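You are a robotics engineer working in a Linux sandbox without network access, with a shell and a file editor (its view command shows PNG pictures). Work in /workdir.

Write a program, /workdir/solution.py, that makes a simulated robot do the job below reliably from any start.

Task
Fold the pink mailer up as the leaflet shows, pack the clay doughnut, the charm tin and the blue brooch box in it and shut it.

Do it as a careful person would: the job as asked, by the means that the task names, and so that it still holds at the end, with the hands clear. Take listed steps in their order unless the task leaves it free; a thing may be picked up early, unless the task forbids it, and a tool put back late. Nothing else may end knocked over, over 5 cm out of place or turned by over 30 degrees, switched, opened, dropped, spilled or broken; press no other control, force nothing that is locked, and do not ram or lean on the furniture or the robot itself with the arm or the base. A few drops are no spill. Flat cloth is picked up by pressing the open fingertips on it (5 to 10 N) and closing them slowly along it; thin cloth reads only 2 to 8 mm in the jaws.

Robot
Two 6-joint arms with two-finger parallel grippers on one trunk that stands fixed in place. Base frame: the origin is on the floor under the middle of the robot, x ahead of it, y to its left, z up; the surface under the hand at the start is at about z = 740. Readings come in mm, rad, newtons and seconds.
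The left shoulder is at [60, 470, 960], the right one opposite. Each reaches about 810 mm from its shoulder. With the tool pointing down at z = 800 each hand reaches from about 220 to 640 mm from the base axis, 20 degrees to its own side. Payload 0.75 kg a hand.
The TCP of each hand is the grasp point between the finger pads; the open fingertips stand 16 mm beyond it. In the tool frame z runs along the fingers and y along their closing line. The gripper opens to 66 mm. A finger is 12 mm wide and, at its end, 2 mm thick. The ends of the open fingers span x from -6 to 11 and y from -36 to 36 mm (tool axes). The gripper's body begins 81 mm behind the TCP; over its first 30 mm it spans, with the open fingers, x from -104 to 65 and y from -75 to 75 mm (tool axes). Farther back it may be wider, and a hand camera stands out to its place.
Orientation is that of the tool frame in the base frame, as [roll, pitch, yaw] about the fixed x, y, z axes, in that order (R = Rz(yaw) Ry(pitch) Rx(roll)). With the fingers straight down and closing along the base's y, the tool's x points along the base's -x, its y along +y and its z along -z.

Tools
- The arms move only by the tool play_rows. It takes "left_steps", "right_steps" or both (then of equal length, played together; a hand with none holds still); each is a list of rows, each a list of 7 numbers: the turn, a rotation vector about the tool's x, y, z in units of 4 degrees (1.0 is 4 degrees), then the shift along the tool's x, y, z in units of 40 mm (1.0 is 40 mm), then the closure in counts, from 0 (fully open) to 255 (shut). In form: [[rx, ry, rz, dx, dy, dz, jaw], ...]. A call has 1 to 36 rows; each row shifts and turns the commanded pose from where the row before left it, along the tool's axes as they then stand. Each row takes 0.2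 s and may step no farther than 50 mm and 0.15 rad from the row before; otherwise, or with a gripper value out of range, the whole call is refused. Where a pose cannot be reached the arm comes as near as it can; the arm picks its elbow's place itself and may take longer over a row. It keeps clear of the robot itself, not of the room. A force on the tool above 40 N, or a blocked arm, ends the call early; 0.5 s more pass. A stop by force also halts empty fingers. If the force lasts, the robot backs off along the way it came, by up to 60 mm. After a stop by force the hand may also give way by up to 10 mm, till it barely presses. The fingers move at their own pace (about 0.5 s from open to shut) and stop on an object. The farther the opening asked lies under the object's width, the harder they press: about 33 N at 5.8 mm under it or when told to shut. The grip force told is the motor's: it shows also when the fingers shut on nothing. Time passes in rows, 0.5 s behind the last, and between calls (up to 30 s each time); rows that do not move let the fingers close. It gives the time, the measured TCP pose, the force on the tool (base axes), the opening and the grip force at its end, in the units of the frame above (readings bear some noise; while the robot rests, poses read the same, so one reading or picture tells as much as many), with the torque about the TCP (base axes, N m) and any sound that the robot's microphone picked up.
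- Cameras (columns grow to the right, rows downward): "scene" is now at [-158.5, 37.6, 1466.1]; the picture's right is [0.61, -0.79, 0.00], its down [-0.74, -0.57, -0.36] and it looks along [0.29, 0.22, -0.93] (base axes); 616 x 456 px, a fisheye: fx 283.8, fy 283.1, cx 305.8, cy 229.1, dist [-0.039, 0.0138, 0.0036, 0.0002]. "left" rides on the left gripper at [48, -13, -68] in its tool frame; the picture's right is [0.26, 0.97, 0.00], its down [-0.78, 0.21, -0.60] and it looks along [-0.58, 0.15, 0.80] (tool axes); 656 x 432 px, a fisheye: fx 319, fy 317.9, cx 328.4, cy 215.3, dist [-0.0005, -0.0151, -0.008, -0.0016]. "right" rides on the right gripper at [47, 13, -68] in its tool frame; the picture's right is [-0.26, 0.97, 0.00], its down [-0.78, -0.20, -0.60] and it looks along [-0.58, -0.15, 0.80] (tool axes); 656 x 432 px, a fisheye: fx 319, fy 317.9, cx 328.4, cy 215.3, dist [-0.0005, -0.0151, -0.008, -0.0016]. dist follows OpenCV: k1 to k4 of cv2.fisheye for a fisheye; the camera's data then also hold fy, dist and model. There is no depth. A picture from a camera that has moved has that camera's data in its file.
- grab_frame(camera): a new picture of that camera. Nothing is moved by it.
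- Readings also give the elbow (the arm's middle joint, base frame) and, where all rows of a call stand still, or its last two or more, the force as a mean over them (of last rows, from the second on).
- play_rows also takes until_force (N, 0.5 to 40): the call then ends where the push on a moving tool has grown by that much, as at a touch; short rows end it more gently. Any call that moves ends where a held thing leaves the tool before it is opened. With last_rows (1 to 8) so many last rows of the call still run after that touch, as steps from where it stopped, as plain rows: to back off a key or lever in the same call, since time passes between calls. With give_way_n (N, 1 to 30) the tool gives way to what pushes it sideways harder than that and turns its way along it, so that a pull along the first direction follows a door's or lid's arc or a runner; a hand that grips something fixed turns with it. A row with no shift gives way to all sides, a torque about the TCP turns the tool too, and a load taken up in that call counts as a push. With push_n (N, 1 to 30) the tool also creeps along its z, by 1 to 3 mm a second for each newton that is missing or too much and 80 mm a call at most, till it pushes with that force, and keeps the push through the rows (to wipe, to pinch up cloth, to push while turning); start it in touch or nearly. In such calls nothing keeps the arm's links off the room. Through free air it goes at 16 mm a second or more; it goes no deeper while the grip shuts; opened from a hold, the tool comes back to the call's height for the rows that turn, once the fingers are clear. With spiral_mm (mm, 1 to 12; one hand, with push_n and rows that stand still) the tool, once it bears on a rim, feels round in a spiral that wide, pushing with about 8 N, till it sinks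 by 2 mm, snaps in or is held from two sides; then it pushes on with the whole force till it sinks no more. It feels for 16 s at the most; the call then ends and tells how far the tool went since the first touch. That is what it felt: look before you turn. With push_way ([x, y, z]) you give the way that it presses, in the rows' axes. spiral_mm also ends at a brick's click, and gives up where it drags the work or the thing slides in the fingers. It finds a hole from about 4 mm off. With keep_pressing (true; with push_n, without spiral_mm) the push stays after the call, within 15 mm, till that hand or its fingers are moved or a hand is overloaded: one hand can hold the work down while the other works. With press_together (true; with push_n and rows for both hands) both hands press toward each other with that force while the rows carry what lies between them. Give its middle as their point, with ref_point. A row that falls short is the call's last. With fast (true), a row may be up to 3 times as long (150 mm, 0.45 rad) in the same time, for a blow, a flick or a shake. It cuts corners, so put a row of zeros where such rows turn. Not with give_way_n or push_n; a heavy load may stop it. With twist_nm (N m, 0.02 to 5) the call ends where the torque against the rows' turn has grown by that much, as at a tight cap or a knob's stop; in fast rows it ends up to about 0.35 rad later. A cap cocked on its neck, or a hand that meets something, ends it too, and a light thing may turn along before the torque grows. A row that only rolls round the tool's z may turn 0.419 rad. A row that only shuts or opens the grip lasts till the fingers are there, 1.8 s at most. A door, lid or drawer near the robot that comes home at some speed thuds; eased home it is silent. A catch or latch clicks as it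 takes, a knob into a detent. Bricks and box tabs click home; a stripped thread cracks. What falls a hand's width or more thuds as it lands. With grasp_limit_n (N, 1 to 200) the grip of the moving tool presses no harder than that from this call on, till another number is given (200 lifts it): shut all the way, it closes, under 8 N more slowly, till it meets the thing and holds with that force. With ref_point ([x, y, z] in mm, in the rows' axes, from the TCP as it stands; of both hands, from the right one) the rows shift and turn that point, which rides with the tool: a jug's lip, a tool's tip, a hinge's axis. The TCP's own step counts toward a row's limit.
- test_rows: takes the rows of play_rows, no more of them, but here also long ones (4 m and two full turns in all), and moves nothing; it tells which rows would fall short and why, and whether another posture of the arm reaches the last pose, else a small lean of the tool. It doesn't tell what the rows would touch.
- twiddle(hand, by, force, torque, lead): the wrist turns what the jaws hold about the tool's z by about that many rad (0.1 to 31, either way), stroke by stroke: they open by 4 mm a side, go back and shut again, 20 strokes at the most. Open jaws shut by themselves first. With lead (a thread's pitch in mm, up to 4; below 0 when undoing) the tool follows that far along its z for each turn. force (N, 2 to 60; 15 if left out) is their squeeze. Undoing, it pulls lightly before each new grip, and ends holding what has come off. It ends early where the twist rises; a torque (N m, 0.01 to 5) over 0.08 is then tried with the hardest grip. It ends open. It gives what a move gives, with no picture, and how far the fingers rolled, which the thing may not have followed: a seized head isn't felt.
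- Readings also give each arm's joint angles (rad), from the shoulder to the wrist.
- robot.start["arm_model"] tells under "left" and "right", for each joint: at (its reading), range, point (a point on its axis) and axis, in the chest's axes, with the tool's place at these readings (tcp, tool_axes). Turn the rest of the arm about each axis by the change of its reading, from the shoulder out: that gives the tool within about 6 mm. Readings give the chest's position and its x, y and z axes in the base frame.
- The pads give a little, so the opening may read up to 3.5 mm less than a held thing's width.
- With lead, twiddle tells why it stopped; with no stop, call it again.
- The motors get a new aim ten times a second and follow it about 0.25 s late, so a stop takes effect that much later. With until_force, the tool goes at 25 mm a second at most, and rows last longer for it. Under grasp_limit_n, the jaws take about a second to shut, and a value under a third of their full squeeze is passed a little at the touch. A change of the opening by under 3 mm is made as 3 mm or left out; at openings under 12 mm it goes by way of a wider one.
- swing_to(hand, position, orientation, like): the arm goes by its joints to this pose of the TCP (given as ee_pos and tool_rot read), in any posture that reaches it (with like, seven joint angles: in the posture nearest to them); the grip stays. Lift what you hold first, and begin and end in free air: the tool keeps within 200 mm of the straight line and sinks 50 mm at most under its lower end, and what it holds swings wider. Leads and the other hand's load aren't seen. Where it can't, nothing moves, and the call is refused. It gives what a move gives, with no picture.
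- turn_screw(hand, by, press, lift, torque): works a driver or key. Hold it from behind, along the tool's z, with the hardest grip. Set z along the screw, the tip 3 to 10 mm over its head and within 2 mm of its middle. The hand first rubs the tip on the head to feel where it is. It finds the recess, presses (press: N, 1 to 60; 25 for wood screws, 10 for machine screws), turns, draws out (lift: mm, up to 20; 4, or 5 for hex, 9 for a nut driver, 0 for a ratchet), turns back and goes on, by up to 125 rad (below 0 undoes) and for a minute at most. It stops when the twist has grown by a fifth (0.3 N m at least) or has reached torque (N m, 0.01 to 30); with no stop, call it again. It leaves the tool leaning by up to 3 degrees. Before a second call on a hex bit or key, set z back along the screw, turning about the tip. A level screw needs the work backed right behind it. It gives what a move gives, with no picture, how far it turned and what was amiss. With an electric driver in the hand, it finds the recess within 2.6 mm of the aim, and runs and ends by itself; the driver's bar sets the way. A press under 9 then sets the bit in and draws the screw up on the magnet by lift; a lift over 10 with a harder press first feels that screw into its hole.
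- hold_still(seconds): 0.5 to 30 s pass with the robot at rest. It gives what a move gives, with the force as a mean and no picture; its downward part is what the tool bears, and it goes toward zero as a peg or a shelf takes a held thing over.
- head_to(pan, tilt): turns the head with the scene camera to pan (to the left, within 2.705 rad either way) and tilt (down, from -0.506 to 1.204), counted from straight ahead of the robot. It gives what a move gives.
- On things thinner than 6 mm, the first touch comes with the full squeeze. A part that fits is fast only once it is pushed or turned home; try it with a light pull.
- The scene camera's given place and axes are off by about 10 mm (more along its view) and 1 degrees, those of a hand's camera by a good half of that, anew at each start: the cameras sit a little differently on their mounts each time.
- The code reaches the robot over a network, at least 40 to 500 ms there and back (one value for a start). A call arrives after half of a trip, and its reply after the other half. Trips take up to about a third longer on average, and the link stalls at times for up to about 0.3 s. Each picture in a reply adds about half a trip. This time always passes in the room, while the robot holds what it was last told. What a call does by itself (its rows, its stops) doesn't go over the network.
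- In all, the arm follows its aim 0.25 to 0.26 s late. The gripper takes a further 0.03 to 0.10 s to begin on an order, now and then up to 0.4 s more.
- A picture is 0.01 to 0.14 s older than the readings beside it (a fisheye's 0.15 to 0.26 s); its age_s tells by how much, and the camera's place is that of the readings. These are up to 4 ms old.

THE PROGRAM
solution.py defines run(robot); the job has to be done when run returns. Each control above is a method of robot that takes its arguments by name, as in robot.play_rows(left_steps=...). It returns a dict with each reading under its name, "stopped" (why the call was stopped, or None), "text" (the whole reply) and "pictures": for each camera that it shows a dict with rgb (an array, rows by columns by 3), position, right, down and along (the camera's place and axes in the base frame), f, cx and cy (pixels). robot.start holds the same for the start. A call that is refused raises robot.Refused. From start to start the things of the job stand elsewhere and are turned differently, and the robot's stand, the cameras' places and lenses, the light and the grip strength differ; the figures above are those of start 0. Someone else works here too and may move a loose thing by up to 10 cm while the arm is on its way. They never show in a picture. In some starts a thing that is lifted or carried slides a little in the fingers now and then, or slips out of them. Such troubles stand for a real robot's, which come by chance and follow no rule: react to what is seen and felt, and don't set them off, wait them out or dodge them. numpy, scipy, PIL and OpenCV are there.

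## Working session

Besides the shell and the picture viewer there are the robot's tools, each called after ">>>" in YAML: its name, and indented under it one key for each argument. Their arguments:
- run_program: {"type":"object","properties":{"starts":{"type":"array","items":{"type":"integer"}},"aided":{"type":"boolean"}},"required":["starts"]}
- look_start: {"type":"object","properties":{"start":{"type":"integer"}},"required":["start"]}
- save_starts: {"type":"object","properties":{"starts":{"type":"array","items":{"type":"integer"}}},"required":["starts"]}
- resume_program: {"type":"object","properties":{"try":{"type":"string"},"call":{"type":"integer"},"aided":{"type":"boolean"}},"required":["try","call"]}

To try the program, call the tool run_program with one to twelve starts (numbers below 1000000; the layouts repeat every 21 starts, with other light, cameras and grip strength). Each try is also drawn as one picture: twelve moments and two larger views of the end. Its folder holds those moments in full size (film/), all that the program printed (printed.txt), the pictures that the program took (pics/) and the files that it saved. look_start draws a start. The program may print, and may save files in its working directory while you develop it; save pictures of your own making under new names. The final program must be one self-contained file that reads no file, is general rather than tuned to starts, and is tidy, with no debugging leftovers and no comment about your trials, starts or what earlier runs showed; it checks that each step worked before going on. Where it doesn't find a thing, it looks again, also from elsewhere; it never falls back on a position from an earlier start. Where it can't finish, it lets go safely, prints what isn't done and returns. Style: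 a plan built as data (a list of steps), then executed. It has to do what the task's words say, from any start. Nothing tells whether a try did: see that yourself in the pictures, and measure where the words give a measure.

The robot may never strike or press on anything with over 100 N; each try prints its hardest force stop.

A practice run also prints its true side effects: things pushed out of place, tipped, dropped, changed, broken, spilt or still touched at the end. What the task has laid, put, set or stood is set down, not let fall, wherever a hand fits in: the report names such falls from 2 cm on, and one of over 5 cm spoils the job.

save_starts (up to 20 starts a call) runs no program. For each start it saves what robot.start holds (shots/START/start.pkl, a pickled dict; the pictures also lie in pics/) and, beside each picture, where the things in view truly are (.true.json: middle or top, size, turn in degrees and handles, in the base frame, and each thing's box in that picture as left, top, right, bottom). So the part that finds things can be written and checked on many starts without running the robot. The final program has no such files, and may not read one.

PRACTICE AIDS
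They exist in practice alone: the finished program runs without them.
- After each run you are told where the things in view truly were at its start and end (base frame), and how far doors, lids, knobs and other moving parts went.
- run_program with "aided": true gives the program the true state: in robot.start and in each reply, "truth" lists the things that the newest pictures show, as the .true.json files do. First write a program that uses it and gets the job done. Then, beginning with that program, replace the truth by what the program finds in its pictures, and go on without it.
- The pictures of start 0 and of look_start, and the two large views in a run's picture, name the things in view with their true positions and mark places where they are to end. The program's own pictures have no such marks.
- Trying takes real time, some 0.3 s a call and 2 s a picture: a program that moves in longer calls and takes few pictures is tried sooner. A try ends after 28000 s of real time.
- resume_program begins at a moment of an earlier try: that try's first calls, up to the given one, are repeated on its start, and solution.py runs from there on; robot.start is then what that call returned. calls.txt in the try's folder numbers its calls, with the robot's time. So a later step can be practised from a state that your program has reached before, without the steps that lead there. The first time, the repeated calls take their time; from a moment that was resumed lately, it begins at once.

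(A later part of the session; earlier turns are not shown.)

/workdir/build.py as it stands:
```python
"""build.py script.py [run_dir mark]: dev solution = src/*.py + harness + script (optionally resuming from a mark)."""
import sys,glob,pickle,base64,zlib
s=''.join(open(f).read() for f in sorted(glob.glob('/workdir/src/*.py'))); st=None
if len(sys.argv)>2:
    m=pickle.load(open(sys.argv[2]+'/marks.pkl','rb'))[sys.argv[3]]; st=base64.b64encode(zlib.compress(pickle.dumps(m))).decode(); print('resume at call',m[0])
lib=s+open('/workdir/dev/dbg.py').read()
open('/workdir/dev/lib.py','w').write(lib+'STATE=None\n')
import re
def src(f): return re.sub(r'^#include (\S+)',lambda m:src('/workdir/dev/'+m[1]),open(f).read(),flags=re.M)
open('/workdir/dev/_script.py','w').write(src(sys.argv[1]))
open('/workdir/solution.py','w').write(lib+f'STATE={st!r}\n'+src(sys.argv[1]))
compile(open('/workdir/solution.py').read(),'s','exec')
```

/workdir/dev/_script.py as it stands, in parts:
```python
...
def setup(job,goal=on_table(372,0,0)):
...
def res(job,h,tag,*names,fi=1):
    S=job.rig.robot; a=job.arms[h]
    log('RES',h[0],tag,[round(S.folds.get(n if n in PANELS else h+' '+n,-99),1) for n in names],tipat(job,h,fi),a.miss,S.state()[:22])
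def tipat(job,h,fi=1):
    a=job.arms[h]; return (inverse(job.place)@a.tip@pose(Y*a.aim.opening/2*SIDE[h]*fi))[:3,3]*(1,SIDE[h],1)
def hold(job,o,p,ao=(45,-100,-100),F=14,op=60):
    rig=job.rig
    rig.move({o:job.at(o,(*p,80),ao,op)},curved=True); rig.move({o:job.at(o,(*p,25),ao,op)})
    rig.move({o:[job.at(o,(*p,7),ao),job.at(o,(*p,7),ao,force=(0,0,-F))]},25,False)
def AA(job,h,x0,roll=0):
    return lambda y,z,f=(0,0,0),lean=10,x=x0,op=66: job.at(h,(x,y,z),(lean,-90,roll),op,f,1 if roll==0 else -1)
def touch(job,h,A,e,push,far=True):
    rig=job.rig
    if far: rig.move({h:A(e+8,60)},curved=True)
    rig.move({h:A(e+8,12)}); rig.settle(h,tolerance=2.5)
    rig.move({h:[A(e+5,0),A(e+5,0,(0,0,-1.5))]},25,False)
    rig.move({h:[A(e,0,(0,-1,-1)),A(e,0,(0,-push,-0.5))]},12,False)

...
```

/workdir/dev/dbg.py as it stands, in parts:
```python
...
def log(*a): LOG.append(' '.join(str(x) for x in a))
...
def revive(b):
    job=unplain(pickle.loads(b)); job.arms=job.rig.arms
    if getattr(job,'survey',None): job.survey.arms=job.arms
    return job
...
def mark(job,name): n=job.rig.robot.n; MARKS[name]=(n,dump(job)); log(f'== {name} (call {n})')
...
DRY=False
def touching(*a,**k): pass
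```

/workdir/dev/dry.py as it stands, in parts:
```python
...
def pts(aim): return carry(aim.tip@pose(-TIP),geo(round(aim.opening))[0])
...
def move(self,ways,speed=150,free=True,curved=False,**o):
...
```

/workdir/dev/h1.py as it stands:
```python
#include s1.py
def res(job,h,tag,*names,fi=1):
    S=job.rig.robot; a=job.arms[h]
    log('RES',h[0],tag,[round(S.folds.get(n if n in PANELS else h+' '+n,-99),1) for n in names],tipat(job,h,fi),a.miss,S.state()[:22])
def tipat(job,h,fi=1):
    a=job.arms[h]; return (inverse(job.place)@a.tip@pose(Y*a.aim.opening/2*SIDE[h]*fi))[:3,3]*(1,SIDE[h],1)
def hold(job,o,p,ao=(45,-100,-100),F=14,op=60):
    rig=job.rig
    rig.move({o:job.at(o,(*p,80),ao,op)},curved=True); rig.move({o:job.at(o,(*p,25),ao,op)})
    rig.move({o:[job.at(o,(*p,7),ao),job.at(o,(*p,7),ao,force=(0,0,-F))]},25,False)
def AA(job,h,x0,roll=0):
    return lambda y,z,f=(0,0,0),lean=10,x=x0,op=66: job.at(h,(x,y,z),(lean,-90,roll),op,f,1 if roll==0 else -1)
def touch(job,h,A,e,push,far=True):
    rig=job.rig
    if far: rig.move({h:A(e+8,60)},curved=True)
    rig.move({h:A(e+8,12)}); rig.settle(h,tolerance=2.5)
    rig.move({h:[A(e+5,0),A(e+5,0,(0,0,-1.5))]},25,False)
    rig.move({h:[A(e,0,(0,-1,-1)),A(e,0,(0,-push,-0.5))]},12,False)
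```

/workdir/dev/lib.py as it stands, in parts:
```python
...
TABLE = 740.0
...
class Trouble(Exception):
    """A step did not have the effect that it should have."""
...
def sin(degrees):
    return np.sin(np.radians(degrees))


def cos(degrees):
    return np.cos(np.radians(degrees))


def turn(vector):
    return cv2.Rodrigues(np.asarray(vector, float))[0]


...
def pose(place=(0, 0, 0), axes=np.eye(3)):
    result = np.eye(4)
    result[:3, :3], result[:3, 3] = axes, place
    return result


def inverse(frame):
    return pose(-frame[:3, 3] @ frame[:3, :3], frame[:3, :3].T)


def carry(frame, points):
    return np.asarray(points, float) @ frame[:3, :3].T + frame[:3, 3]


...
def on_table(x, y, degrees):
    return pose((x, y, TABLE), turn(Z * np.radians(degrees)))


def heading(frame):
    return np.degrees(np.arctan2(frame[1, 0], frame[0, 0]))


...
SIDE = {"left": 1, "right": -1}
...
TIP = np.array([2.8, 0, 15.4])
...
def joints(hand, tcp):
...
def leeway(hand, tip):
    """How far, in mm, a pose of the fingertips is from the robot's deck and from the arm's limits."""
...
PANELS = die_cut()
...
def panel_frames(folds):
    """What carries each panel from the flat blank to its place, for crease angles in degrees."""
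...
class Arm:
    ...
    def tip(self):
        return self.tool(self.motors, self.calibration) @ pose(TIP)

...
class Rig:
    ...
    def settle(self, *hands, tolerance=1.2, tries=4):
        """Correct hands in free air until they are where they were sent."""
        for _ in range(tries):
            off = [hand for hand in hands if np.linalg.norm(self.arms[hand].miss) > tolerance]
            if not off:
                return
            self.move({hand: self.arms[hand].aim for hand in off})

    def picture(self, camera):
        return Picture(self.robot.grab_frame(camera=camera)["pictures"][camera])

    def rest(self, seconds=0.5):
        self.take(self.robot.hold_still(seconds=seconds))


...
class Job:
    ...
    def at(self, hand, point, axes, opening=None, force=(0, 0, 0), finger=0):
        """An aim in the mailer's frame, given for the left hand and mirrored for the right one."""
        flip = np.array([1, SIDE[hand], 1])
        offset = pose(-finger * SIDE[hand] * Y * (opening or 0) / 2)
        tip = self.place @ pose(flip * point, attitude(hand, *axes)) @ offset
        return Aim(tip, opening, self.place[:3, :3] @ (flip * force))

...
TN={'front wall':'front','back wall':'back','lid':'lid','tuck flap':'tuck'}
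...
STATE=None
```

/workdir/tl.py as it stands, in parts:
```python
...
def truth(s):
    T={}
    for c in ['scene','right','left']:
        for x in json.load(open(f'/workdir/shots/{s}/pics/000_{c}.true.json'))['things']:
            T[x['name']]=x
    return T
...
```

>>> run_program:
  starts: [13,14,15]
  aided: true

```text
start 13: the program ran to its end; ended at 531 s after 318 calls; force stops 0; side effects: none; picture: runs/020_start13/film.png
truly, at the start (base frame, mm): pink mailer middle [334.0, 77.0, 741.0], turned -100.0 degrees; clay doughnut middle [431.0, -231.0, 749.0], turned 68.0 degrees; pink mailer inside top [338.0, 76.0, 743.0], turned -100.0 degrees; charm tin middle [610.0, -134.0, 750.0], turned -156.0 degrees; blue brooch box middle [458.0, 366.0, 750.0], turned 113.0 degrees; pink mailer left outer wall middle [354.0, 190.0, 741.0], turned to -0.0 degrees (shut 90.0, open 0.0); pink mailer left front ear middle [272.0, 198.0, 741.0], turned to -0.0 degrees (shut 90.0, open 0.0); pink mailer right inner wall middle [305.0, -95.0, 741.0], turned to 0.0 degrees (shut 90.0, open 0.0); pink mailer right wall top middle [310.0, -66.0, 741.0], turned to 0.0 degrees (shut 90.0, open 0.0); pink mailer left wall top middle [359.0, 219.0, 741.0], turned to 0.0 degrees (shut 90.0, open 0.0); pink mailer right outer wall middle [315.0, -37.0, 741.0], turned to -0.0 degrees (shut 90.0, open 0.0); pink mailer right back ear middle [396.0, -45.0, 741.0], turned to 0.0 degrees (shut 90.0, open 0.0); pink mailer front wall middle [253.0, 91.0, 741.0], turned to 0.0 degrees (shut 90.0, open 0.0); pink mailer left inner wall middle [364.0, 248.0, 741.0], turned to 0.0 degrees (shut 90.0, open 0.0); pink mailer left back ear middle [433.0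, 171.0, 741.0], turned to 0.0 degrees (shut 90.0, open 0.0); pink mailer back wall middle [416.0, 63.0, 741.0], turned to -0.0 degrees (shut 90.0, open 0.0)
truly, at the end (base frame, mm): pink mailer middle [388.0, -10.0, 742.0], turned -94.0 degrees; clay doughnut middle [431.0, -231.0, 749.0], turned 68.0 degrees; pink mailer inside top [392.0, -10.0, 743.0], turned -94.0 degrees; blue brooch box middle [458.0, 366.0, 750.0], turned 113.0 degrees; pink mailer back wall middle [471.0, -16.0, 742.0], turned to 0.0 degrees (shut 90.0, open 0.0); pink mailer left wall top middle [399.0, 134.0, 742.0], turned to 0.2 degrees (shut 90.0, open 0.0); pink mailer left outer wall middle [397.0, 105.0, 742.0], turned to -0.0 degrees (shut 90.0, open 0.0); pink mailer left inner wall middle [401.0, 164.0, 742.0], turned to 0.0 degrees (shut 90.0, open 0.0); pink mailer left front ear middle [315.0, 105.0, 742.0], turned to 0.0 degrees (shut 90.0, open 0.0); pink mailer front wall middle [306.0, -4.0, 742.0], turned to 0.0 degrees (shut 90.0, open 0.0); pink mailer right outer wall middle [380.0, -125.0, 742.0], turned to -0.0 degrees (shut 90.0, open 0.0); pink mailer left back ear middle [478.0, 93.0, 743.0], turned to 2.5 degrees (shut 90.0, open 0.0); pink mailer right back ear middle [462.0, -125.0, 746.0], turned to 10.4 degrees (shut 90.0, open 0.0); pink mailer right wall top middle [378.0, -155.0, 742.0], turned to 0.1 degrees (shut 90.0, open 0.0); pink mailer lid middle [552.0, -22.0, 742.0], turned to -0.0 degrees (shut 90.0, open 0.0); pink mailer right front ear middle [299.0, -113.0, 742.0], turned to 1.9 degrees (shut 90.0, open 0.0)
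truly, parts that move: pink mailer left outer wall turns from 90 (shut) to 0 (open) degrees: -0 at the start, -0 to 4 on the way, -0 at the end; pink mailer left front ear turns from 90 (shut) to 0 (open) degrees: -0 at the start, -0 to -0 on the way, 0 at the end; pink mailer right inner wall turns from 90 (shut) to 0 (open) degrees: 0 at the start, 0 to 4.3 on the way, 0.1 at the end; pink mailer right wall top turns from 90 (shut) to 0 (open) degrees: 0 at the start, -0.1 to 4.7 on the way, 0.1 at the end; pink mailer left wall top turns from 90 (shut) to 0 (open) degrees: 0 at the start, 0 to 4.2 on the way, 0.2 at the end; pink mailer right outer wall turns from 90 (shut) to 0 (open) degrees: -0 at the start, -0 to 6.2 on the way, -0 at the end; pink mailer right back ear turns from 90 (shut) to 0 (open) degrees: 0 at the start, 0 to 45.6 on the way, 10.4 at the end; pink mailer front wall turns from 90 (shut) to 0 (open) degrees: 0 at the start, 0 to 0.3 on the way, 0 at the end

start 14: the program ran to its end; ended at 519 s after 320 calls; force stops 0; side effects: none; picture: runs/020_start14/film.png
truly, at the start (base frame, mm): pink mailer middle [292.0, 147.0, 741.0], turned -102.0 degrees; clay doughnut middle [493.0, -169.0, 749.0], turned -81.0 degrees; pink mailer inside top [296.0, 146.0, 743.0], turned -102.0 degrees; charm tin middle [614.0, -92.0, 750.0], turned -176.0 degrees; blue brooch box middle [521.0, 400.0, 750.0], turned 31.0 degrees; pink mailer right back ear middle [348.0, 22.0, 741.0], turned to 0.0 degrees (shut 90.0, open 0.0); pink mailer right inner wall middle [255.0, -24.0, 741.0], turned to 0.0 degrees (shut 90.0, open 0.0); pink mailer right wall top middle [261.0, 5.0, 741.0], turned to 0.0 degrees (shut 90.0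, open 0.0); pink mailer right lid wing middle [433.0, 17.0, 741.0], turned to 0.0 degrees (shut 90.0, open 0.0); pink mailer right outer wall middle [267.0, 34.0, 741.0], turned to -0.0 degrees (shut 90.0, open 0.0); pink mailer left back ear middle [395.0, 236.0, 741.0], turned to 0.0 degrees (shut 90.0, open 0.0); pink mailer left outer wall middle [317.0, 259.0, 741.0], turned to -0.0 degrees (shut 90.0, open 0.0); pink mailer left wall top middle [323.0, 288.0, 741.0], turned to 0.0 degrees (shut 90.0, open 0.0); pink mailer left inner wall middle [329.0, 317.0, 741.0], turned to 0.0 degrees (shut 90.0, open 0.0); pink mailer back wall middle [373.0, 129.0, 741.0], turned to -0.0 degrees (shut 90.0, open 0.0); pink mailer lid middle [453.0, 112.0, 741.0], turned to -0.0 degrees (shut 90.0, open 0.0)
truly, at the end (base frame, mm): pink mailer middle [389.0, -6.0, 742.0], turned -92.0 degrees; clay doughnut middle [489.0, -256.0, 749.0], turned -78.0 degrees; pink mailer inside top [393.0, -7.0, 743.0], turned -92.0 degrees; charm tin middle [629.0, -109.0, 750.0], turned -174.0 degrees; blue brooch box middle [521.0, 400.0, 750.0], turned 31.0 degrees; pink mailer left wall top middle [395.0, 138.0, 742.0], turned to 0.1 degrees (shut 90.0, open 0.0); pink mailer back wall middle [472.0, -10.0, 742.0], turned to -0.0 degrees (shut 90.0, open 0.0); pink mailer left outer wall middle [393.0, 109.0, 742.0], turned to 0.0 degrees (shut 90.0, open 0.0); pink mailer left inner wall middle [396.0, 168.0, 742.0], turned to 0.1 degrees (shut 90.0, open 0.0); pink mailer left front ear middle [312.0, 106.0, 742.0], turned to 0.0 degrees (shut 90.0, open 0.0); pink mailer front wall middle [306.0, -3.0, 742.0], turned to 0.0 degrees (shut 90.0, open 0.0); pink mailer right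 outer wall middle [384.0, -121.0, 742.0], turned to -0.0 degrees (shut 90.0, open 0.0); pink mailer left back ear middle [475.0, 100.0, 742.0], turned to 2.1 degrees (shut 90.0, open 0.0); pink mailer right back ear middle [466.0, -119.0, 746.0], turned to 10.8 degrees (shut 90.0, open 0.0); pink mailer right wall top middle [383.0, -151.0, 741.0], turned to -0.0 degrees (shut 90.0, open 0.0); pink mailer right front ear middle [303.0, -113.0, 742.0], turned to 0.0 degrees (shut 90.0, open 0.0)
truly, parts that move: pink mailer right back ear turns from 90 (shut) to 0 (open) degrees: 0 at the start, 0 to 47.8 on the way, 10.8 at the end; pink mailer right inner wall turns from 90 (shut) to 0 (open) degrees: 0 at the start, 0 to 3.2 on the way, 0.1 at the end; pink mailer right wall top turns from 90 (shut) to 0 (open) degrees: 0 at the start, -0.1 to 3.5 on the way, -0 at the end; pink mailer right lid wing turns from 90 (shut) to 0 (open) degrees: 0 at the start, 0 to 0 on the way, 0 at the end; pink mailer right outer wall turns from 90 (shut) to 0 (open) degrees: -0 at the start, -0 to 5.8 on the way, -0 at the end; pink mailer left back ear turns from 90 (shut) to 0 (open) degrees: 0 at the start, 0 to 17.4 on the way, 2.1 at the end; pink mailer left outer wall turns from 90 (shut) to 0 (open) degrees: -0 at the start, -0 to 3 on the way, 0 at the end; pink mailer left wall top turns from 90 (shut) to 0 (open) degrees: 0 at the start, -0.1 to 4.4 on the way, 0.1 at the end

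start 15: the program ran to its end; ended at 545 s after 312 calls; force stops 0; side effects: none; picture: runs/020_start15/film.png
truly, at the start (base frame, mm): pink mailer middle [356.0, 134.0, 741.0], turned -86.0 degrees; clay doughnut middle [551.0, -220.0, 749.0], turned -62.0 degrees; pink mailer inside top [360.0, 134.0, 743.0], turned -86.0 degrees; charm tin middle [616.0, -73.0, 750.0], turned 147.0 degrees; blue brooch box middle [564.0, 353.0, 750.0], turned -15.0 degrees; pink mailer right inner wall middle [367.0, -40.0, 741.0], turned to 0.0 degrees (shut 90.0, open 0.0); pink mailer right wall top middle [365.0, -11.0, 741.0], turned to 0.0 degrees (shut 90.0, open 0.0); pink mailer right outer wall middle [363.0, 19.0, 741.0], turned to -0.0 degrees (shut 90.0, open 0.0); pink mailer right front ear middle [281.0, 19.0, 741.0], turned to -0.0 degrees (shut 90.0, open 0.0); pink mailer right back ear middle [444.0, 30.0, 741.0], turned to 0.0 degrees (shut 90.0, open 0.0); pink mailer front wall middle [273.0, 128.0, 741.0], turned to 0.0 degrees (shut 90.0, open 0.0); pink mailer left front ear middle [267.0, 238.0, 741.0], turned to -0.0 degrees (shut 90.0, open 0.0); pink mailer left outer wall middle [348.0, 248.0, 741.0], turned to -0.0 degrees (shut 90.0, open 0.0); pink mailer left wall top middle [346.0, 278.0, 741.0], turned to 0.0 degrees (shut 90.0, open 0.0); pink mailer right lid wing middle [527.0, 48.0, 741.0], turned to 0.0 degrees (shut 90.0, open 0.0); pink mailer back wall middle [439.0, 139.0, 741.0], turned to -0.0 degrees (shut 90.0, open 0.0)
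truly, at the end (base frame, mm): pink mailer middle [388.0, -6.0, 742.0], turned -91.0 degrees; clay doughnut middle [551.0, -220.0, 749.0], turned -62.0 degrees; pink mailer inside top [392.0, -6.0, 743.0], turned -91.0 degrees; charm tin middle [622.0, -103.0, 750.0], turned 153.0 degrees; blue brooch box middle [564.0, 353.0, 750.0], turned -15.0 degrees; pink mailer left wall top middle [391.0, 139.0, 742.0], turned to 0.2 degrees (shut 90.0, open 0.0); pink mailer back wall middle [472.0, -7.0, 742.0], turned to 0.0 degrees (shut 90.0, open 0.0); pink mailer left outer wall middle [390.0, 109.0, 742.0], turned to 0.0 degrees (shut 90.0, open 0.0); pink mailer left inner wall middle [391.0, 169.0, 742.0], turned to 0.1 degrees (shut 90.0, open 0.0); pink mailer left front ear middle [309.0, 105.0, 742.0], turned to 0.0 degrees (shut 90.0, open 0.0); pink mailer front wall middle [306.0, -4.0, 742.0], turned to 0.1 degrees (shut 90.0, open 0.0); pink mailer right outer wall middle [387.0, -120.0, 745.0], turned to 7.2 degrees (shut 90.0, open 0.0); pink mailer left back ear middle [472.0, 103.0, 742.0], turned to 0.0 degrees (shut 90.0, open 0.0); pink mailer right back ear middle [468.0, -117.0, 742.0], turned to 0.0 degrees (shut 90.0, open 0.0); pink mailer right wall top middle [386.0, -150.0, 749.0], turned to 0.1 degrees (shut 90.0, open 0.0); pink mailer right front ear middle [305.0, -114.0, 742.0], turned to 0.0 degrees (shut 90.0, open 0.0)
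truly, parts that move: pink mailer right inner wall turns from 90 (shut) to 0 (open) degrees: 0 at the start, -2.9 to 3.3 on the way, -0 at the end; pink mailer right wall top turns from 90 (shut) to 0 (open) degrees: 0 at the start, -5.1 to 3.7 on the way, 0.1 at the end; pink mailer right outer wall turns from 90 (shut) to 0 (open) degrees: -0 at the start, -0 to 28.3 on the way, 7.2 at the end; pink mailer right front ear turns from 90 (shut) to 0 (open) degrees: -0 at the start, -0.1 to 14.7 on the way, 0 at the end; pink mailer right back ear turns from 90 (shut) to 0 (open) degrees: 0 at the start, 0 to 14 on the way, 0 at the end; pink mailer front wall turns from 90 (shut) to 0 (open) degrees: 0 at the start, 0 to 0.1 on the way, 0.1 at the end; pink mailer left front ear turns from 90 (shut) to 0 (open) degrees: -0 at the start, -0 to -0 on the way, 0 at the end; pink mailer left outer wall turns from 90 (shut) to 0 (open) degrees: -0 at the start, -0 to 4.1 on the way, 0 at the end
```

```bash
cd /workdir; cat > dev/sum1.py <<'E'
import sys,re
for d in sys.argv[1:]:
    print(d); line=''
    for l in open(d+'/log.txt'):
        if not l.startswith('RES'): continue
        m=re.match(r'RES (\w) +(.*?) \[(.*?)\] \[(.*?)\] \[(.*?)\] (.*)',l)
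        h,tag,a,p,mi,st=m.groups(); p=[float(v) for v in p.split()]; a=[float(v) for v in a.split(',')]
        if tag.startswith(('F1','wall','rest','+')): continue
        if tag.startswith('top'): print(line); line=h+' '+tag.replace('push','p')+' '+st[:18].replace(' ','')[1:8]
        g=sum(x*r for x,r in zip(a,(112,59,52) if len(a)>1 else (52.7,)))/57.3
        line+=f' |{g:.1f}'+(f' y{p[1]:.0f} z{p[2]:.1f}' if tag[:2]!='UP' else '')
    print(line)
E
python3 dev/sum1.py runs/020_start1[345]
```

```text
runs/020_start13

r top14 p3 z0 1.1 [377,-1 |12.1 y199 z13.3 |2.5 y200 z4.0 |2.4 y205 z6.3 |2.3 y199 z1.9 |18.0
r top4.5 p3 z0 1.2 [378,-1 |3.1 y200 z4.5 |2.5 y204 z7.3 |2.3 y200 z1.7 |17.3
r top14 p3 z0 1.3 [380,-1 |13.4 y199 z14.8 |5.5 y199 z7.0 |3.5 y203 z7.7 |3.7 y198 z2.1 |17.9
r top14 p3 z0 1.7 [381,-1 |15.6 y133 z17.3 |4.7 y135 z6.5 |2.1 y143 z7.3 |2.1 y135 z2.4 |11.6
r top4.5 p3 z0 1.7 [382,0, |7.4 y134 z8.0 |2.9 y145 z6.2 |2.9 y134 z2.2 |10.7
r top14 p3 z0 1.8 [383,-1 |14.7 y132 z15.3 |6.6 y134 z7.2 |5.9 y142 z6.5 |6.0 y132 z2.2 |10.9
r top30 p5 z0 1.6 [383,0, |41.9 y118 z30.9 |32.3 y120 z11.3 |18.5 y141 z11.1 |18.5 y132 z2.2 |18.5
r top14 p3 z0 1.0 [383,-1 |10.2 y142 z11.4 |1.7 y142 z2.8 |1.0 y144 z4.8 |0.0 y142 z1.3 |2.7
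r top4.5 p3 z0 1.1 [384,1, |1.7 y141 z2.8 |0.6 y143 z6.5 |-0.1 y139 z4.0 |0.0
r top14 p3 z0 1.0 [385,1, |11.6 y139 z12.7 |4.5 y140 z5.6 |1.2 y142 z7.5 |-0.1 y140 z3.5 |3.2
r top14 p3 z0 1.1 [386,2, |12.0 y138 z12.9 |3.5 y139 z4.5 |1.0 y144 z5.3 |0.9 y139 z1.6 |16.3
l top14 p3 z0 1.1 [384,6, |12.9 y204 z13.8 |2.0 y204 z3.1 |1.6 y206 z5.0 |0.0 y203 z3.9 |0.0
l top4.5 p3 z0 1.0 [385,6, |1.0 y204 z2.3 |2.2 y205 z7.0 |0.0 y196 z4.2 |0.0
l top14 p3 z0 1.2 [386,6, |11.5 y204 z12.7 |6.4 y204 z7.3 |2.4 y206 z8.5 |0.0 y194 z4.7 |0.0
l top14 p3 z0 4.4 [387,5, |0.0 y123 z20.3 |0.0 y126 z8.2 |0.0 y143 z8.5 |0.0 y131 z4.8 |0.0
l top4.5 p3 z0 4.4 [388,5, |0.0 y122 z10.5 |0.0 y143 z8.0 |0.0 y134 z4.5 |0.0
l top14 p3 z0 3.7 [390,4, |13.0 y138 z16.6 |6.3 y139 z10.4 |2.3 y142 z9.1 |2.3 y141 z3.3 |2.3
l top30 p5 z0 4.5 [395,3, |2.3 y111 z32.9 |2.3 y116 z13.7 |2.3 y141 z13.6 |2.3 y138 z4.4 |2.3
l top14 p3 z0 1.7 [393,-1 |0.0 y128 z17.8 |0.0 y130 z6.7 |0.0 y143 z5.1 |0.0 y134 z2.4 |0.0
l top4.5 p3 z0 1.8 [394,-1 |0.0 y128 z8.2 |0.0 y143 z5.8 |0.0 y132 z2.4 |0.0
l top14 p3 z0 1.8 [394,0, |0.0 y128 z18.8 |0.0 y129 z8.3 |0.0 y143 z6.9 |0.0 y134 z2.4 |0.0
l top14 p3 z0 2.3 [394,0, |0.0 y127 z19.4 |0.0 y130 z9.2 |0.0 y142 z7.1 |0.0 y133 z2.3 |0.0
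runs/020_start14

r top14 p3 z0 0.8 [376,-1 |12.1 y199 z12.4 |3.3 y200 z4.0 |2.8 y205 z4.8 |2.8 y200 z1.3 |15.9
r top4.5 p3 z0 0.9 [377,-1 |3.4 y200 z4.1 |2.4 y205 z6.3 |2.4 y200 z1.2 |15.7
r top14 p3 z0 1.0 [377,-1 |12.5 y200 z13.0 |4.7 y200 z5.4 |3.3 y205 z6.4 |3.3 y200 z1.4 |16.5
r top14 p3 z0 0.6 [379,-1 |12.6 y136 z13.2 |5.0 y136 z6.0 |0.9 y142 z5.1 |0.9 y136 z0.9 |10.3
r top4.5 p3 z0 0.7 [381,-1 |4.9 y136 z5.6 |0.4 y144 z6.2 |0.4 y136 z1.2 |0.6
r top14 p3 z0 0.7 [382,-1 |15.3 y133 z16.2 |3.6 y127 z6.7 |3.2 y143 z6.1 |4.6 y133 z1.3 |13.3
r top30 p5 z0 0.7 [382,-1 |44.0 y118 z31.6 |33.6 y120 z12.1 |19.4 y141 z10.5 |19.4 y131 z1.2 |19.4
r top14 p3 z0 0.9 [382,-1 |7.9 y142 z8.9 |0.8 y142 z1.9 |1.1 y143 z5.7 |0.0 y142 z1.5 |2.3
r top4.5 p3 z0 1.2 [384,1, |2.0 y140 z3.0 |0.7 y143 z6.3 |0.0 y140 z1.5 |2.0
r top14 p3 z0 1.0 [384,1, |11.0 y138 z12.0 |3.5 y139 z4.7 |0.9 y143 z6.8 |0.4 y139 z1.5 |2.9
r top14 p3 z0 1.1 [385,2, |11.6 y138 z12.7 |2.6 y138 z3.6 |1.2 y140 z5.6 |0.1 y138 z1.5 |3.2
l top14 p3 z0 0.9 [383,5, |11.1 y203 z11.7 |2.9 y204 z3.5 |2.5 y205 z5.6 |0.0 y204 z1.4 |5.6
l top4.5 p3 z0 0.8 [385,5, |2.5 y204 z3.5 |2.2 y205 z6.0 |0.0 y202 z3.8 |0.0
l top14 p3 z0 0.9 [386,5, |12.7 y203 z13.3 |4.6 y204 z5.6 |2.4 y205 z6.5 |0.7 y204 z1.4 |6.7
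l top14 p3 z0 0.9 [390,4, |15.2 y138 z15.9 |4.1 y139 z5.2 |2.6 y141 z6.5 |2.0 y139 z1.5 |16.0
l top4.5 p3 z0 3.9 [391,3, |1.2 y120 z11.6 |1.2 y142 z10.2 |0.0 y130 z4.5 |1.3
l top14 p3 z0 3.8 [393,3, |2.0 y123 z18.8 |2.0 y124 z9.3 |2.0 y142 z9.9 |2.1 y136 z4.0 |1.6
l top30 p5 z0 4.2 [393,3, |1.6 y112 z32.9 |1.6 y116 z15.5 |1.6 y142 z15.6 |1.9 y129 z4.2 |1.9
l top14 p3 z0 1.5 [391,1, |1.2 y129 z16.9 |1.2 y132 z5.7 |1.2 y143 z5.4 |1.5 y136 z1.6 |1.3
l top4.5 p3 z0 1.3 [392,0, |0.0 y129 z8.3 |0.0 y143 z5.8 |0.0 y131 z1.6 |0.0
l top14 p3 z0 1.4 [392,0, |0.0 y128 z17.9 |0.0 y130 z7.6 |0.0 y142 z7.0 |0.0 y132 z1.5 |0.4
l top14 p3 z0 1.7 [393,0, |0.0 y128 z17.6 |0.0 y130 z6.7 |0.0 y142 z6.5 |0.0 y132 z1.7 |0.0
runs/020_start15

r top14 p3 z0 0.9 [374,-1 |13.1 y199 z13.5 |3.9 y200 z4.6 |3.0 y203 z6.6 |2.9 y199 z1.2 |16.3
r top4.5 p3 z0 0.9 [376,-1 |4.0 y200 z4.6 |2.5 y204 z6.4 |2.5 y199 z1.1 |17.3
r top14 p3 z0 0.9 [377,-1 |13.1 y199 z13.4 |4.9 y200 z5.7 |3.5 y204 z6.8 |3.5 y199 z1.1 |16.9
r top14 p3 z0 0.7 [379,-1 |12.9 y134 z13.3 |4.0 y135 z4.7 |1.2 y142 z5.8 |1.0 y136 z0.9 |9.2
r top4.5 p3 z0 0.8 [380,-1 |4.6 y134 z5.2 |0.5 y143 z5.4 |0.5 y135 z1.2 |0.4
r top14 p3 z0 0.9 [381,0, |0.0 y125 z14.6 |0.0 y124 z6.9 |0.0 y142 z5.7 |0.0 y134 z1.1 |0.6
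r top30 p5 z0 0.6 [382,0, |0.0 y132 z25.7 |0.0 y116 z11.6 |0.0 y142 z10.7 |0.0 y134 z1.0 |1.1
r top14 p3 z0 1.6 [382,0, |10.9 y142 z12.1 |0.9 y142 z2.5 |1.2 y143 z5.9 |0.0 y142 z1.8 |2.4
r top4.5 p3 z0 1.7 [382,0, |1.7 y142 z3.1 |0.6 y142 z6.9 |0.0 y141 z2.0 |2.5
r top14 p3 z0 1.5 [383,1, |12.1 y140 z13.4 |3.2 y141 z4.6 |1.0 y143 z6.5 |0.0 y140 z2.0 |2.8
r top14 p3 z0 1.5 [383,1, |11.4 y139 z12.7 |2.4 y140 z4.1 |1.3 y144 z6.0 |-0.1 y139 z4.1 |0.0
l top14 p3 z0 0.6 [382,6, |10.9 y204 z11.6 |2.9 y204 z3.5 |2.7 y206 z5.2 |0.0 y204 z1.1 |6.0
l top4.5 p3 z0 0.7 [384,6, |2.2 y204 z3.1 |2.5 y205 z5.7 |0.0 y204 z1.3 |5.8
l top14 p3 z0 0.7 [386,5, |12.5 y203 z13.3 |5.1 y203 z5.9 |2.9 y205 z6.6 |0.0 y204 z1.1 |5.3
l top14 p3 z0 0.9 [389,4, |13.4 y140 z14.0 |5.7 y140 z6.5 |1.2 y143 z5.4 |0.0 y138 z3.6 |0.0
l top4.5 p3 z0 2.9 [392,4, |0.0 y142 z7.0 |0.0 y143 z7.4 |0.0 y133 z4.3 |0.0
l top14 p3 z0 3.6 [393,4, |0.0 y124 z18.4 |0.0 y126 z10.3 |0.0 y144 z8.4 |0.0 y140 z3.6 |0.0
l top30 p5 z0 4.0 [394,3, |0.0 y114 z33.1 |0.0 y118 z14.8 |0.0 y141 z14.1 |0.0 y139 z3.6 |0.0
l top14 p3 z0 1.3 [391,0, |0.0 y130 z17.3 |0.0 y131 z6.5 |0.0 y142 z6.4 |0.0 y133 z1.7 |0.0
l top4.5 p3 z0 1.4 [391,0, |0.0 y130 z8.9 |0.0 y143 z7.1 |0.0 y133 z1.8 |0.0
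l top14 p3 z0 2.0 [392,1, |0.0 y129 z18.4 |0.0 y130 z8.8 |0.0 y143 z8.6 |0.0 y132 z1.5 |0.0
l top14 p3 z0 1.6 [392,1, |0.0 y130 z18.4 |0.0 y131 z7.8 |0.0 y143 z7.5 |0.0 y131 z2.3 |0.0
```

```bash
cd /workdir
python3 - <<'E'
import sys; sys.path.insert(0,'dev')
from lib import *; from tl import *
C={}
for s in range(21):
    T=truth(s); m=T['pink mailer']; B=inverse(on_table(*m['centre'][:2],m['yaw']+90))
    for n,t in T.items():
        if 'now' in t: C.setdefault(TN[n[12:]],[]).append(carry(B,t['centre']))
for k,v in C.items(): print(k,len(v),np.mean(v,0))
print(truth(3)['pink mailer'],truth(3)['pink mailer lid'])
E
```

```text
left wing 16 [165.7  96.1   1. ]
tuck 6 [242.3  -0.2   1. ]
lid 13 [164.6  -0.2   1. ]
left back ear 20 [ 81.9 109.5   1. ]
right inner 17 [  -0.5 -174.2    1. ]
right top 16 [  -0.5 -144.9    1. ]
right front ear 10 [ -82.  -109.4    1. ]
right outer 15 [  -0.4 -115.     1. ]
back 19 [83.  0.  1.]
right back ear 11 [  81.3 -110.     1. ]
left top 19 [  0.3 144.8   1. ]
front 14 [-82.8  -0.1   1. ]
left inner 17 [  0.2 174.2   1. ]
left outer 18 [  0.1 115.1   1. ]
right wing 7 [165.4 -96.7   1. ]
left front ear 12 [-81.5 109.7   1. ]
{'name': 'pink mailer', 'centre': [303.0, 159.0, 741.0], 'size': [176.0, 113.0, 3.0], 'yaw': -96.0, 'tilt': 0, 'foot_top_z': [740.0, 743.0], 'box': [80, -108, 305, 79]} {'name': 'pink mailer lid', 'centre': [466.0, 141.0, 741.0], 'moves': 'turns', 'axis': [-0.11, -0.99, 0.0], 'pivot': [412.0, 147.0, 741.0], 'now': -0.0, 'shut_open': [90.0, 0.0], 'box': [101, 37, 243, 155]}
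```

```bash
cd /workdir; cat >> dev/dbg.py <<'E'
CEN={'floor':(0,0),'front':(-83,0),'back':(83,0),'lid':(164.5,0),'tuck':(242.3,0)}
for _h,_s in SIDE.items():
    for _n,(_x,_y) in {'wing':(165.6,96.3),'back ear':(81.7,109.6),'front ear':(-81.7,109.6),'outer':(0,115),'top':(0,144.8),'inner':(0,174.2)}.items(): CEN[_h+' '+_n]=(_x,_s*_y)
def true_state(rep,folds=None):
    T={('floor' if t['name']=='pink mailer' else TN.get(t['name'][12:])):t for t in rep.get('truth') or [] if t['name'].startswith('pink')}; T.pop(None,None)
    f=dict(folds or {}); f.update({n:t['now'] for n,t in T.items() if 'now' in t}); F=panel_frames(f)
    ok=lambda n: n=='floor' or (n in T and ok(PANELS[n][0]))
    N=[n for n in T if ok(n)]
    if len(N)<3: return None,f
    a=np.array([carry(F[n],(*CEN[n],1.5))[:2] for n in N]); b=np.array([T[n]['centre'][:2] for n in N])
    ac,bc=a-a.mean(0),b-b.mean(0); t=np.arctan2((ac[:,0]*bc[:,1]-ac[:,1]*bc[:,0]).sum(),(ac*bc).sum())
    return on_table(*(b.mean(0)-turn(Z*t)[:2,:2]@a.mean(0)),np.degrees(t)),f
def tlook(job,*cams):
    if DRY: return
    for c in cams: job.rig.picture(c); REC[-1][2]['eye']=None if c=='scene' else job.arms[c].eye; REC[-1][2]['tips']={h:(a.tip,a.opening) for h,a in job.arms.items()}; REC[-1][2]['toff']=getattr(job,'toff',None)
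    P,f=true_state(job.rig.robot.rep,job.rig.robot.folds)
    if P is None: log('no truth'); return
    if not hasattr(job,'toff'): job.toff=job.place@inverse(P)
    job.place=job.toff@P; log('place',job.place[:2,3],round(heading(job.place),1))
E
cat > dev/h2.py <<'E'
#include h1.py
def pick(job,h,x0,c,r,top,N,wait=2,tries=3):
    rig=job.rig; A=AA(job,h,x0); e=c+r
    for k in range(tries):
        rig.move({h:A(e+12,50)},curved=k==0); rig.move({h:A(e+8,12)}); tlook(job,h); rig.move({h:A(e+8,10)}); rig.settle(h,tolerance=2.5)
        rig.move({h:[A(e+6,0),A(e+6,0,(0,0,-1.5)),A(e+3,0,(0,0,-1)),A(e,0,(0,-1,-1)),A(e,0,(0,-3,-0.5))]},20,False)
        _,y0,z0=tipat(job,h) if not DRY else (0,e,1)
        def E(z,p=3.5,lean=10,r=r,c=y0-r):
            a=np.degrees(np.arcsin(z/r)); return A(c+r*cos(a),z0+z,(0,-p*cos(a),-p*sin(a)+min(z/20,1)),lean)
        rig.move({h:[E(z) for z in np.linspace(0,top,2+int(top/5))[1:]]},30,False); res(job,h,f'top{top} y0 {y0:.1f} z0 {z0:.1f}',*N)
        rig.rest(wait)
        rig.move({h:[E(z) for z in np.linspace(top,6,2+int((top-6)/5))[1:]]+[E(6,1.5),E(6,0),A(y0+9,7)]},30,False); res(job,h,'   out',*N)
        rig.move({h:[A(y0+7,0.3,lean=18),A(y0+6,0.3,(0,0,-1.2),18),A(y0+3,0.3,(0,0,-0.8),18),A(y0,0.3,(0,-1,-0.6),18),A(y0-1,0.3,(0,-3,-0.5),18)]},20,False); res(job,h,'   in',*N)
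        rig.move({h:[E(4,3,25,r-2),E(8,3,35,r-4),E(10,2,48,r-7),E(10,1,58,r-10)]},40,False); res(job,h,'   UP',*N)
        if DRY or sum(job.rig.robot.folds[h+' '+n] for n in N)>8: return
        rig.move({h:A(e+12,14,lean=40)})
    raise Trouble('pick')
def force(a,r): return 7*max(25,0.55*a)/r*0.8
E
cat > dev/s12.py <<'E'
#include h2.py
def front(job):
    rig=job.rig; h,o='left','right'; ao=(45,-100,-100)
    hold(job,o,(30,-40),op=0,F=16); pick(job,h,-80,85,52.7,24,('front ear',))
    A=AA(job,h,-80); N=('front','front ear'); mark(job,'under'); tlook(job,h)
    for x,y,z in ((-84,126,10),(-96,105,14),(-98,90,18),(-98,77,20)):
        rig.move({h:A(y,z,(0,-1,1),58,x)},40,False); res(job,h,f'F1 {y}',*N)
    def W(a,r=44,y=70):
        F=force(a,r)
        return A(y,1.5+r*sin(a)-1.5*cos(a)+(2 if a>90 else 0),(F*sin(a),0,F*cos(a)),58,-56.5-r*cos(a)-5*sin(a)-5)
    def H(a): return job.at(o,(30,-40,7),ao,force=(-0.5*force(a,44)*sin(a),0,-16))
    for a in (40,55,70,90,105,120,135,150,162):
        rig.move({h:[W(a-7),W(a)],o:[H(a-7),H(a)]},40,False); res(job,h,f'wall {a}',*N)
    rig.picture('right'); rig.rest(10); res(job,h,'+10',*N)
    rig.move({h:[W(a) for a in (150,135,120)]+[A(70,46,lean=58,x=-62),A(70,44,lean=58,x=-85)],o:H(0)},60,False); res(job,h,'rest',*N)
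    rig.move({h:[A(100,90,lean=50,x=-85),A(150,100,lean=30,x=0)],o:job.at(o,(30,0,100),ao)}); res(job,h,'rest',*N)
    tlook(job,'left','right','scene'); mark(job,'front')
def back(job):
    rig=job.rig; h,o='left','right'; ao=(35,-90,-90); hp=(-5,-10); f0={'front':88}
    hold(job,o,hp,ao,op=0,F=16); touching(job,o,f0); pick(job,h,80,85,52.7,28,('back ear',))
    A=AA(job,h,80); N=('back','back ear','lid','wing'); mark(job,'under2'); tlook(job,h)
    for x,y,z in ((84,126,10),(96,105,14),(98,90,18),(98,75,20)):
        rig.move({h:A(y,z,(0,-1,1),58,x)},40,False); res(job,h,f'F1 {y}',*N)
    def G(a,op,F=1.0,V=0,r=44,y=70,lean=48):
        F=force(a,r)*F
        return job.at(h,(56.5+r*cos(a)+1.5*sin(a),y,1.5+r*sin(a)-1.5*cos(a)),(lean,-90,-90,90-min(a,135)),op,(-F*sin(a),0,F*cos(a)-V),1)
    for a,op in ((35,66),(45,50),(55,30),(65,15)):
        rig.move({h:G(a,op)},40,False); res(job,h,f'wall {a}',*N); touching(job,h,{'back':a,**f0},a)
    rig.move({h:[G(70,3),G(70,0)]},40,False); res(job,h,f'wall grip',*N); rig.picture(h)
    rig.move({h:[G(80,0,0.3,4),G(90,0,0,6)]},40,False); res(job,h,f'wall 90',*N); touching(job,o,{'back':90,**f0})
    rig.move({o:[job.at(o,(*hp,7),ao),job.at(o,(-15,30,60),ao),job.at(o,(-15,180,100),ao)]},100); res(job,h,f'wall free',*N); rig.picture(o)
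    for a,V in ((105,8),(120,10),(135,12),(145,14),(152,16)):
        rig.move({h:[G(a-7,0,0,V),G(a,0,0,V)]},40,False); res(job,h,f'wall {a}',*N); touching(job,h,{'back':a,**f0},a)
    rig.picture(o); rig.picture('scene'); rig.rest(10); res(job,h,'+10',*N)
    rig.move({h:[G(a,0,0,V) for a,V in ((140,10),(125,6),(110,4),(95,2),(85,0))]},40,False); res(job,h,'rest',*N)
    a=G(85,0); b=G(85,0,y=160,r=100); a.opening=b.opening=30
    rig.move({h:[a,a,b]},100,False); res(job,h,'rest',*N)
    tlook(job,'left','right','scene'); mark(job,'back')
def script(job):
    if not STATE and not DRY: setup(job)
    tlook(job,'scene'); front(job); back(job)
E
python3 build.py dev/s12.py; python3 dev/dry.py dev/_script.py runs/019_start14 flat | uniq | head -70
```

```text
    r floor/tip+:1 floor/tip-:1
back:97 {'llee': 3}
   35 l back/tip+:-0 lid/tip+:0 Lbe/tip+:1 Lw/rail:0 Lw/tip+:1
   45 l back/tip+:-0 lid/tip+:0 Lbe/tip+:1 Lw/rail:0 Lw/tip+:1
   55 l back/tip+:-0 lid/tip+:0 Lbe/tip+:1 Lw/rail:0 Lw/tip+:1
   65 l back/tip+:-0 lid/tip+:0 Lbe/tip+:1 Lw/rail:0 Lw/tip+:1
    r floor/tip+:1 floor/tip-:1 lid/rail:-13 Rw/rail:-1
   105 l back/tip+:-0 back/tip-:-3 lid/tip+:0 lid/tip-:-2 Lbe/tip+:1 Lbe/tip-:-2 Lw/rail:0 Lw/tip+:1 Lw/tip-:-2 Lw/fin-:2
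back:102 {'llee': -1}
   120 l back/tip+:-0 back/tip-:-3 lid/tip+:0 lid/tip-:-2 Lbe/tip+:1 Lbe/tip-:-2 Lw/rail:0 Lw/tip+:1 Lw/tip-:-2 Lw/fin-:2
   135 l back/tip+:-0 back/tip-:-3 lid/tip+:0 lid/tip-:-2 Lfe/rail:3 Lbe/tip+:1 Lbe/tip-:-2 Lw/rail:0 Lw/tip+:1 Lw/tip-:-2 Lw/fin-:2
back:102 {'ltab': 9}
   145 l back/tip+:-0 back/tip-:-4 lid/tip+:2 lid/tip-:-4 Lfe/rail:3 Lbe/tip+:1 Lbe/tip-:-3 Lw/rail:-0 Lw/tip+:3 Lw/tip-:-6 Lw/fin-:-11
back:102 {'ltab': 4}
   152 l back/tip+:-0 back/tip-:-4 lid/tip+:3 lid/tip-:-4 Lfe/rail:2 Lbe/tip+:2 Lbe/tip-:-4 Lw/rail:0 Lw/tip-:-9 Lw/fin-:-12
```

```bash
cd /workdir; cat > dev/q2.py <<'E'
import sys; sys.path.insert(0,'/workdir/dev')
from dry import *
job=revive(pickle.load(open('runs/019_start14/marks.pkl','rb'))['flat'][1])
for P in ((372,0,0),(372,0,-15),(372,0,-25),(372,60,-10)):
  job.place=on_table(*P)
  for lean in (52,60):
    print(P,lean,end=' ')
    for a in (35,60,90,105,120,135):
        r=44; A=job.at('left',(56.5+r*cos(a),72,1.5+r*sin(a)),(lean,-90,-90,90-a),0)
        q=joints('left',A.tip@pose(-TIP)); print(np.degrees(q[3:]).round().astype(int),round(leeway('left',A.tip)),end=' ')
    print(round(pts(A)[:,2].min()-TABLE))
E
python3 dev/q2.py
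```

```text
(372, 0, 0) 52 [-68  87  60] -19 [-67  67  86] 74 [-83  42 125] 65 [-106   35  157] 21 [-136   36 -165] 9 [-158   47 -136] 19 9
(372, 0, 0) 60 [-76  81  68] 0 [-77  66  96] 73 [-94  49 137] 48 [-111   45  165] 10 [-131   47 -166] 8 [-147   55 -141] 35 0
(372, 0, -15) 52 [-64 104  49] -89 [-57  86  75] -12 [-66  56 117] 77 [-80  46 143] 41 [-103   42  176] -6 [-126   47 -151] 29 9
(372, 0, -15) 60 [-70  99  50] -98 [-65  82  83] -2 [-75  61 125] 66 [-87  54 150] 31 [-102   51  178] -8 [-118   55 -155] 24 0
(372, 0, -25) 52 [-62 111  52] -96 [-55  99  70] -66 [-58  67 112] 58 [-69  55 137] 49 [-87  48 166] 8 [-108   49 -162] 14 9
(372, 0, -25) 60 [-68 106  52] -93 [-62  96  72] -77 [-66  71 118] 48 [-75  62 142] 42 [-88  58 168] 5 [-102   58 -165] 10 0
(372, 60, -10) 52 [-63 103  53] -81 [-58  79  88] 52 [-70  54 126] 64 [-87  46 153] 26 [-110   44 -174] -3 [-131   52 -143] 40 9
(372, 60, -10) 60 [-68  95  63] -39 [-66  78  94] 52 [-78  60 134] 52 [-91  54 159] 17 [-107   54 -173] -2 [-121   59 -147] 35 0
```

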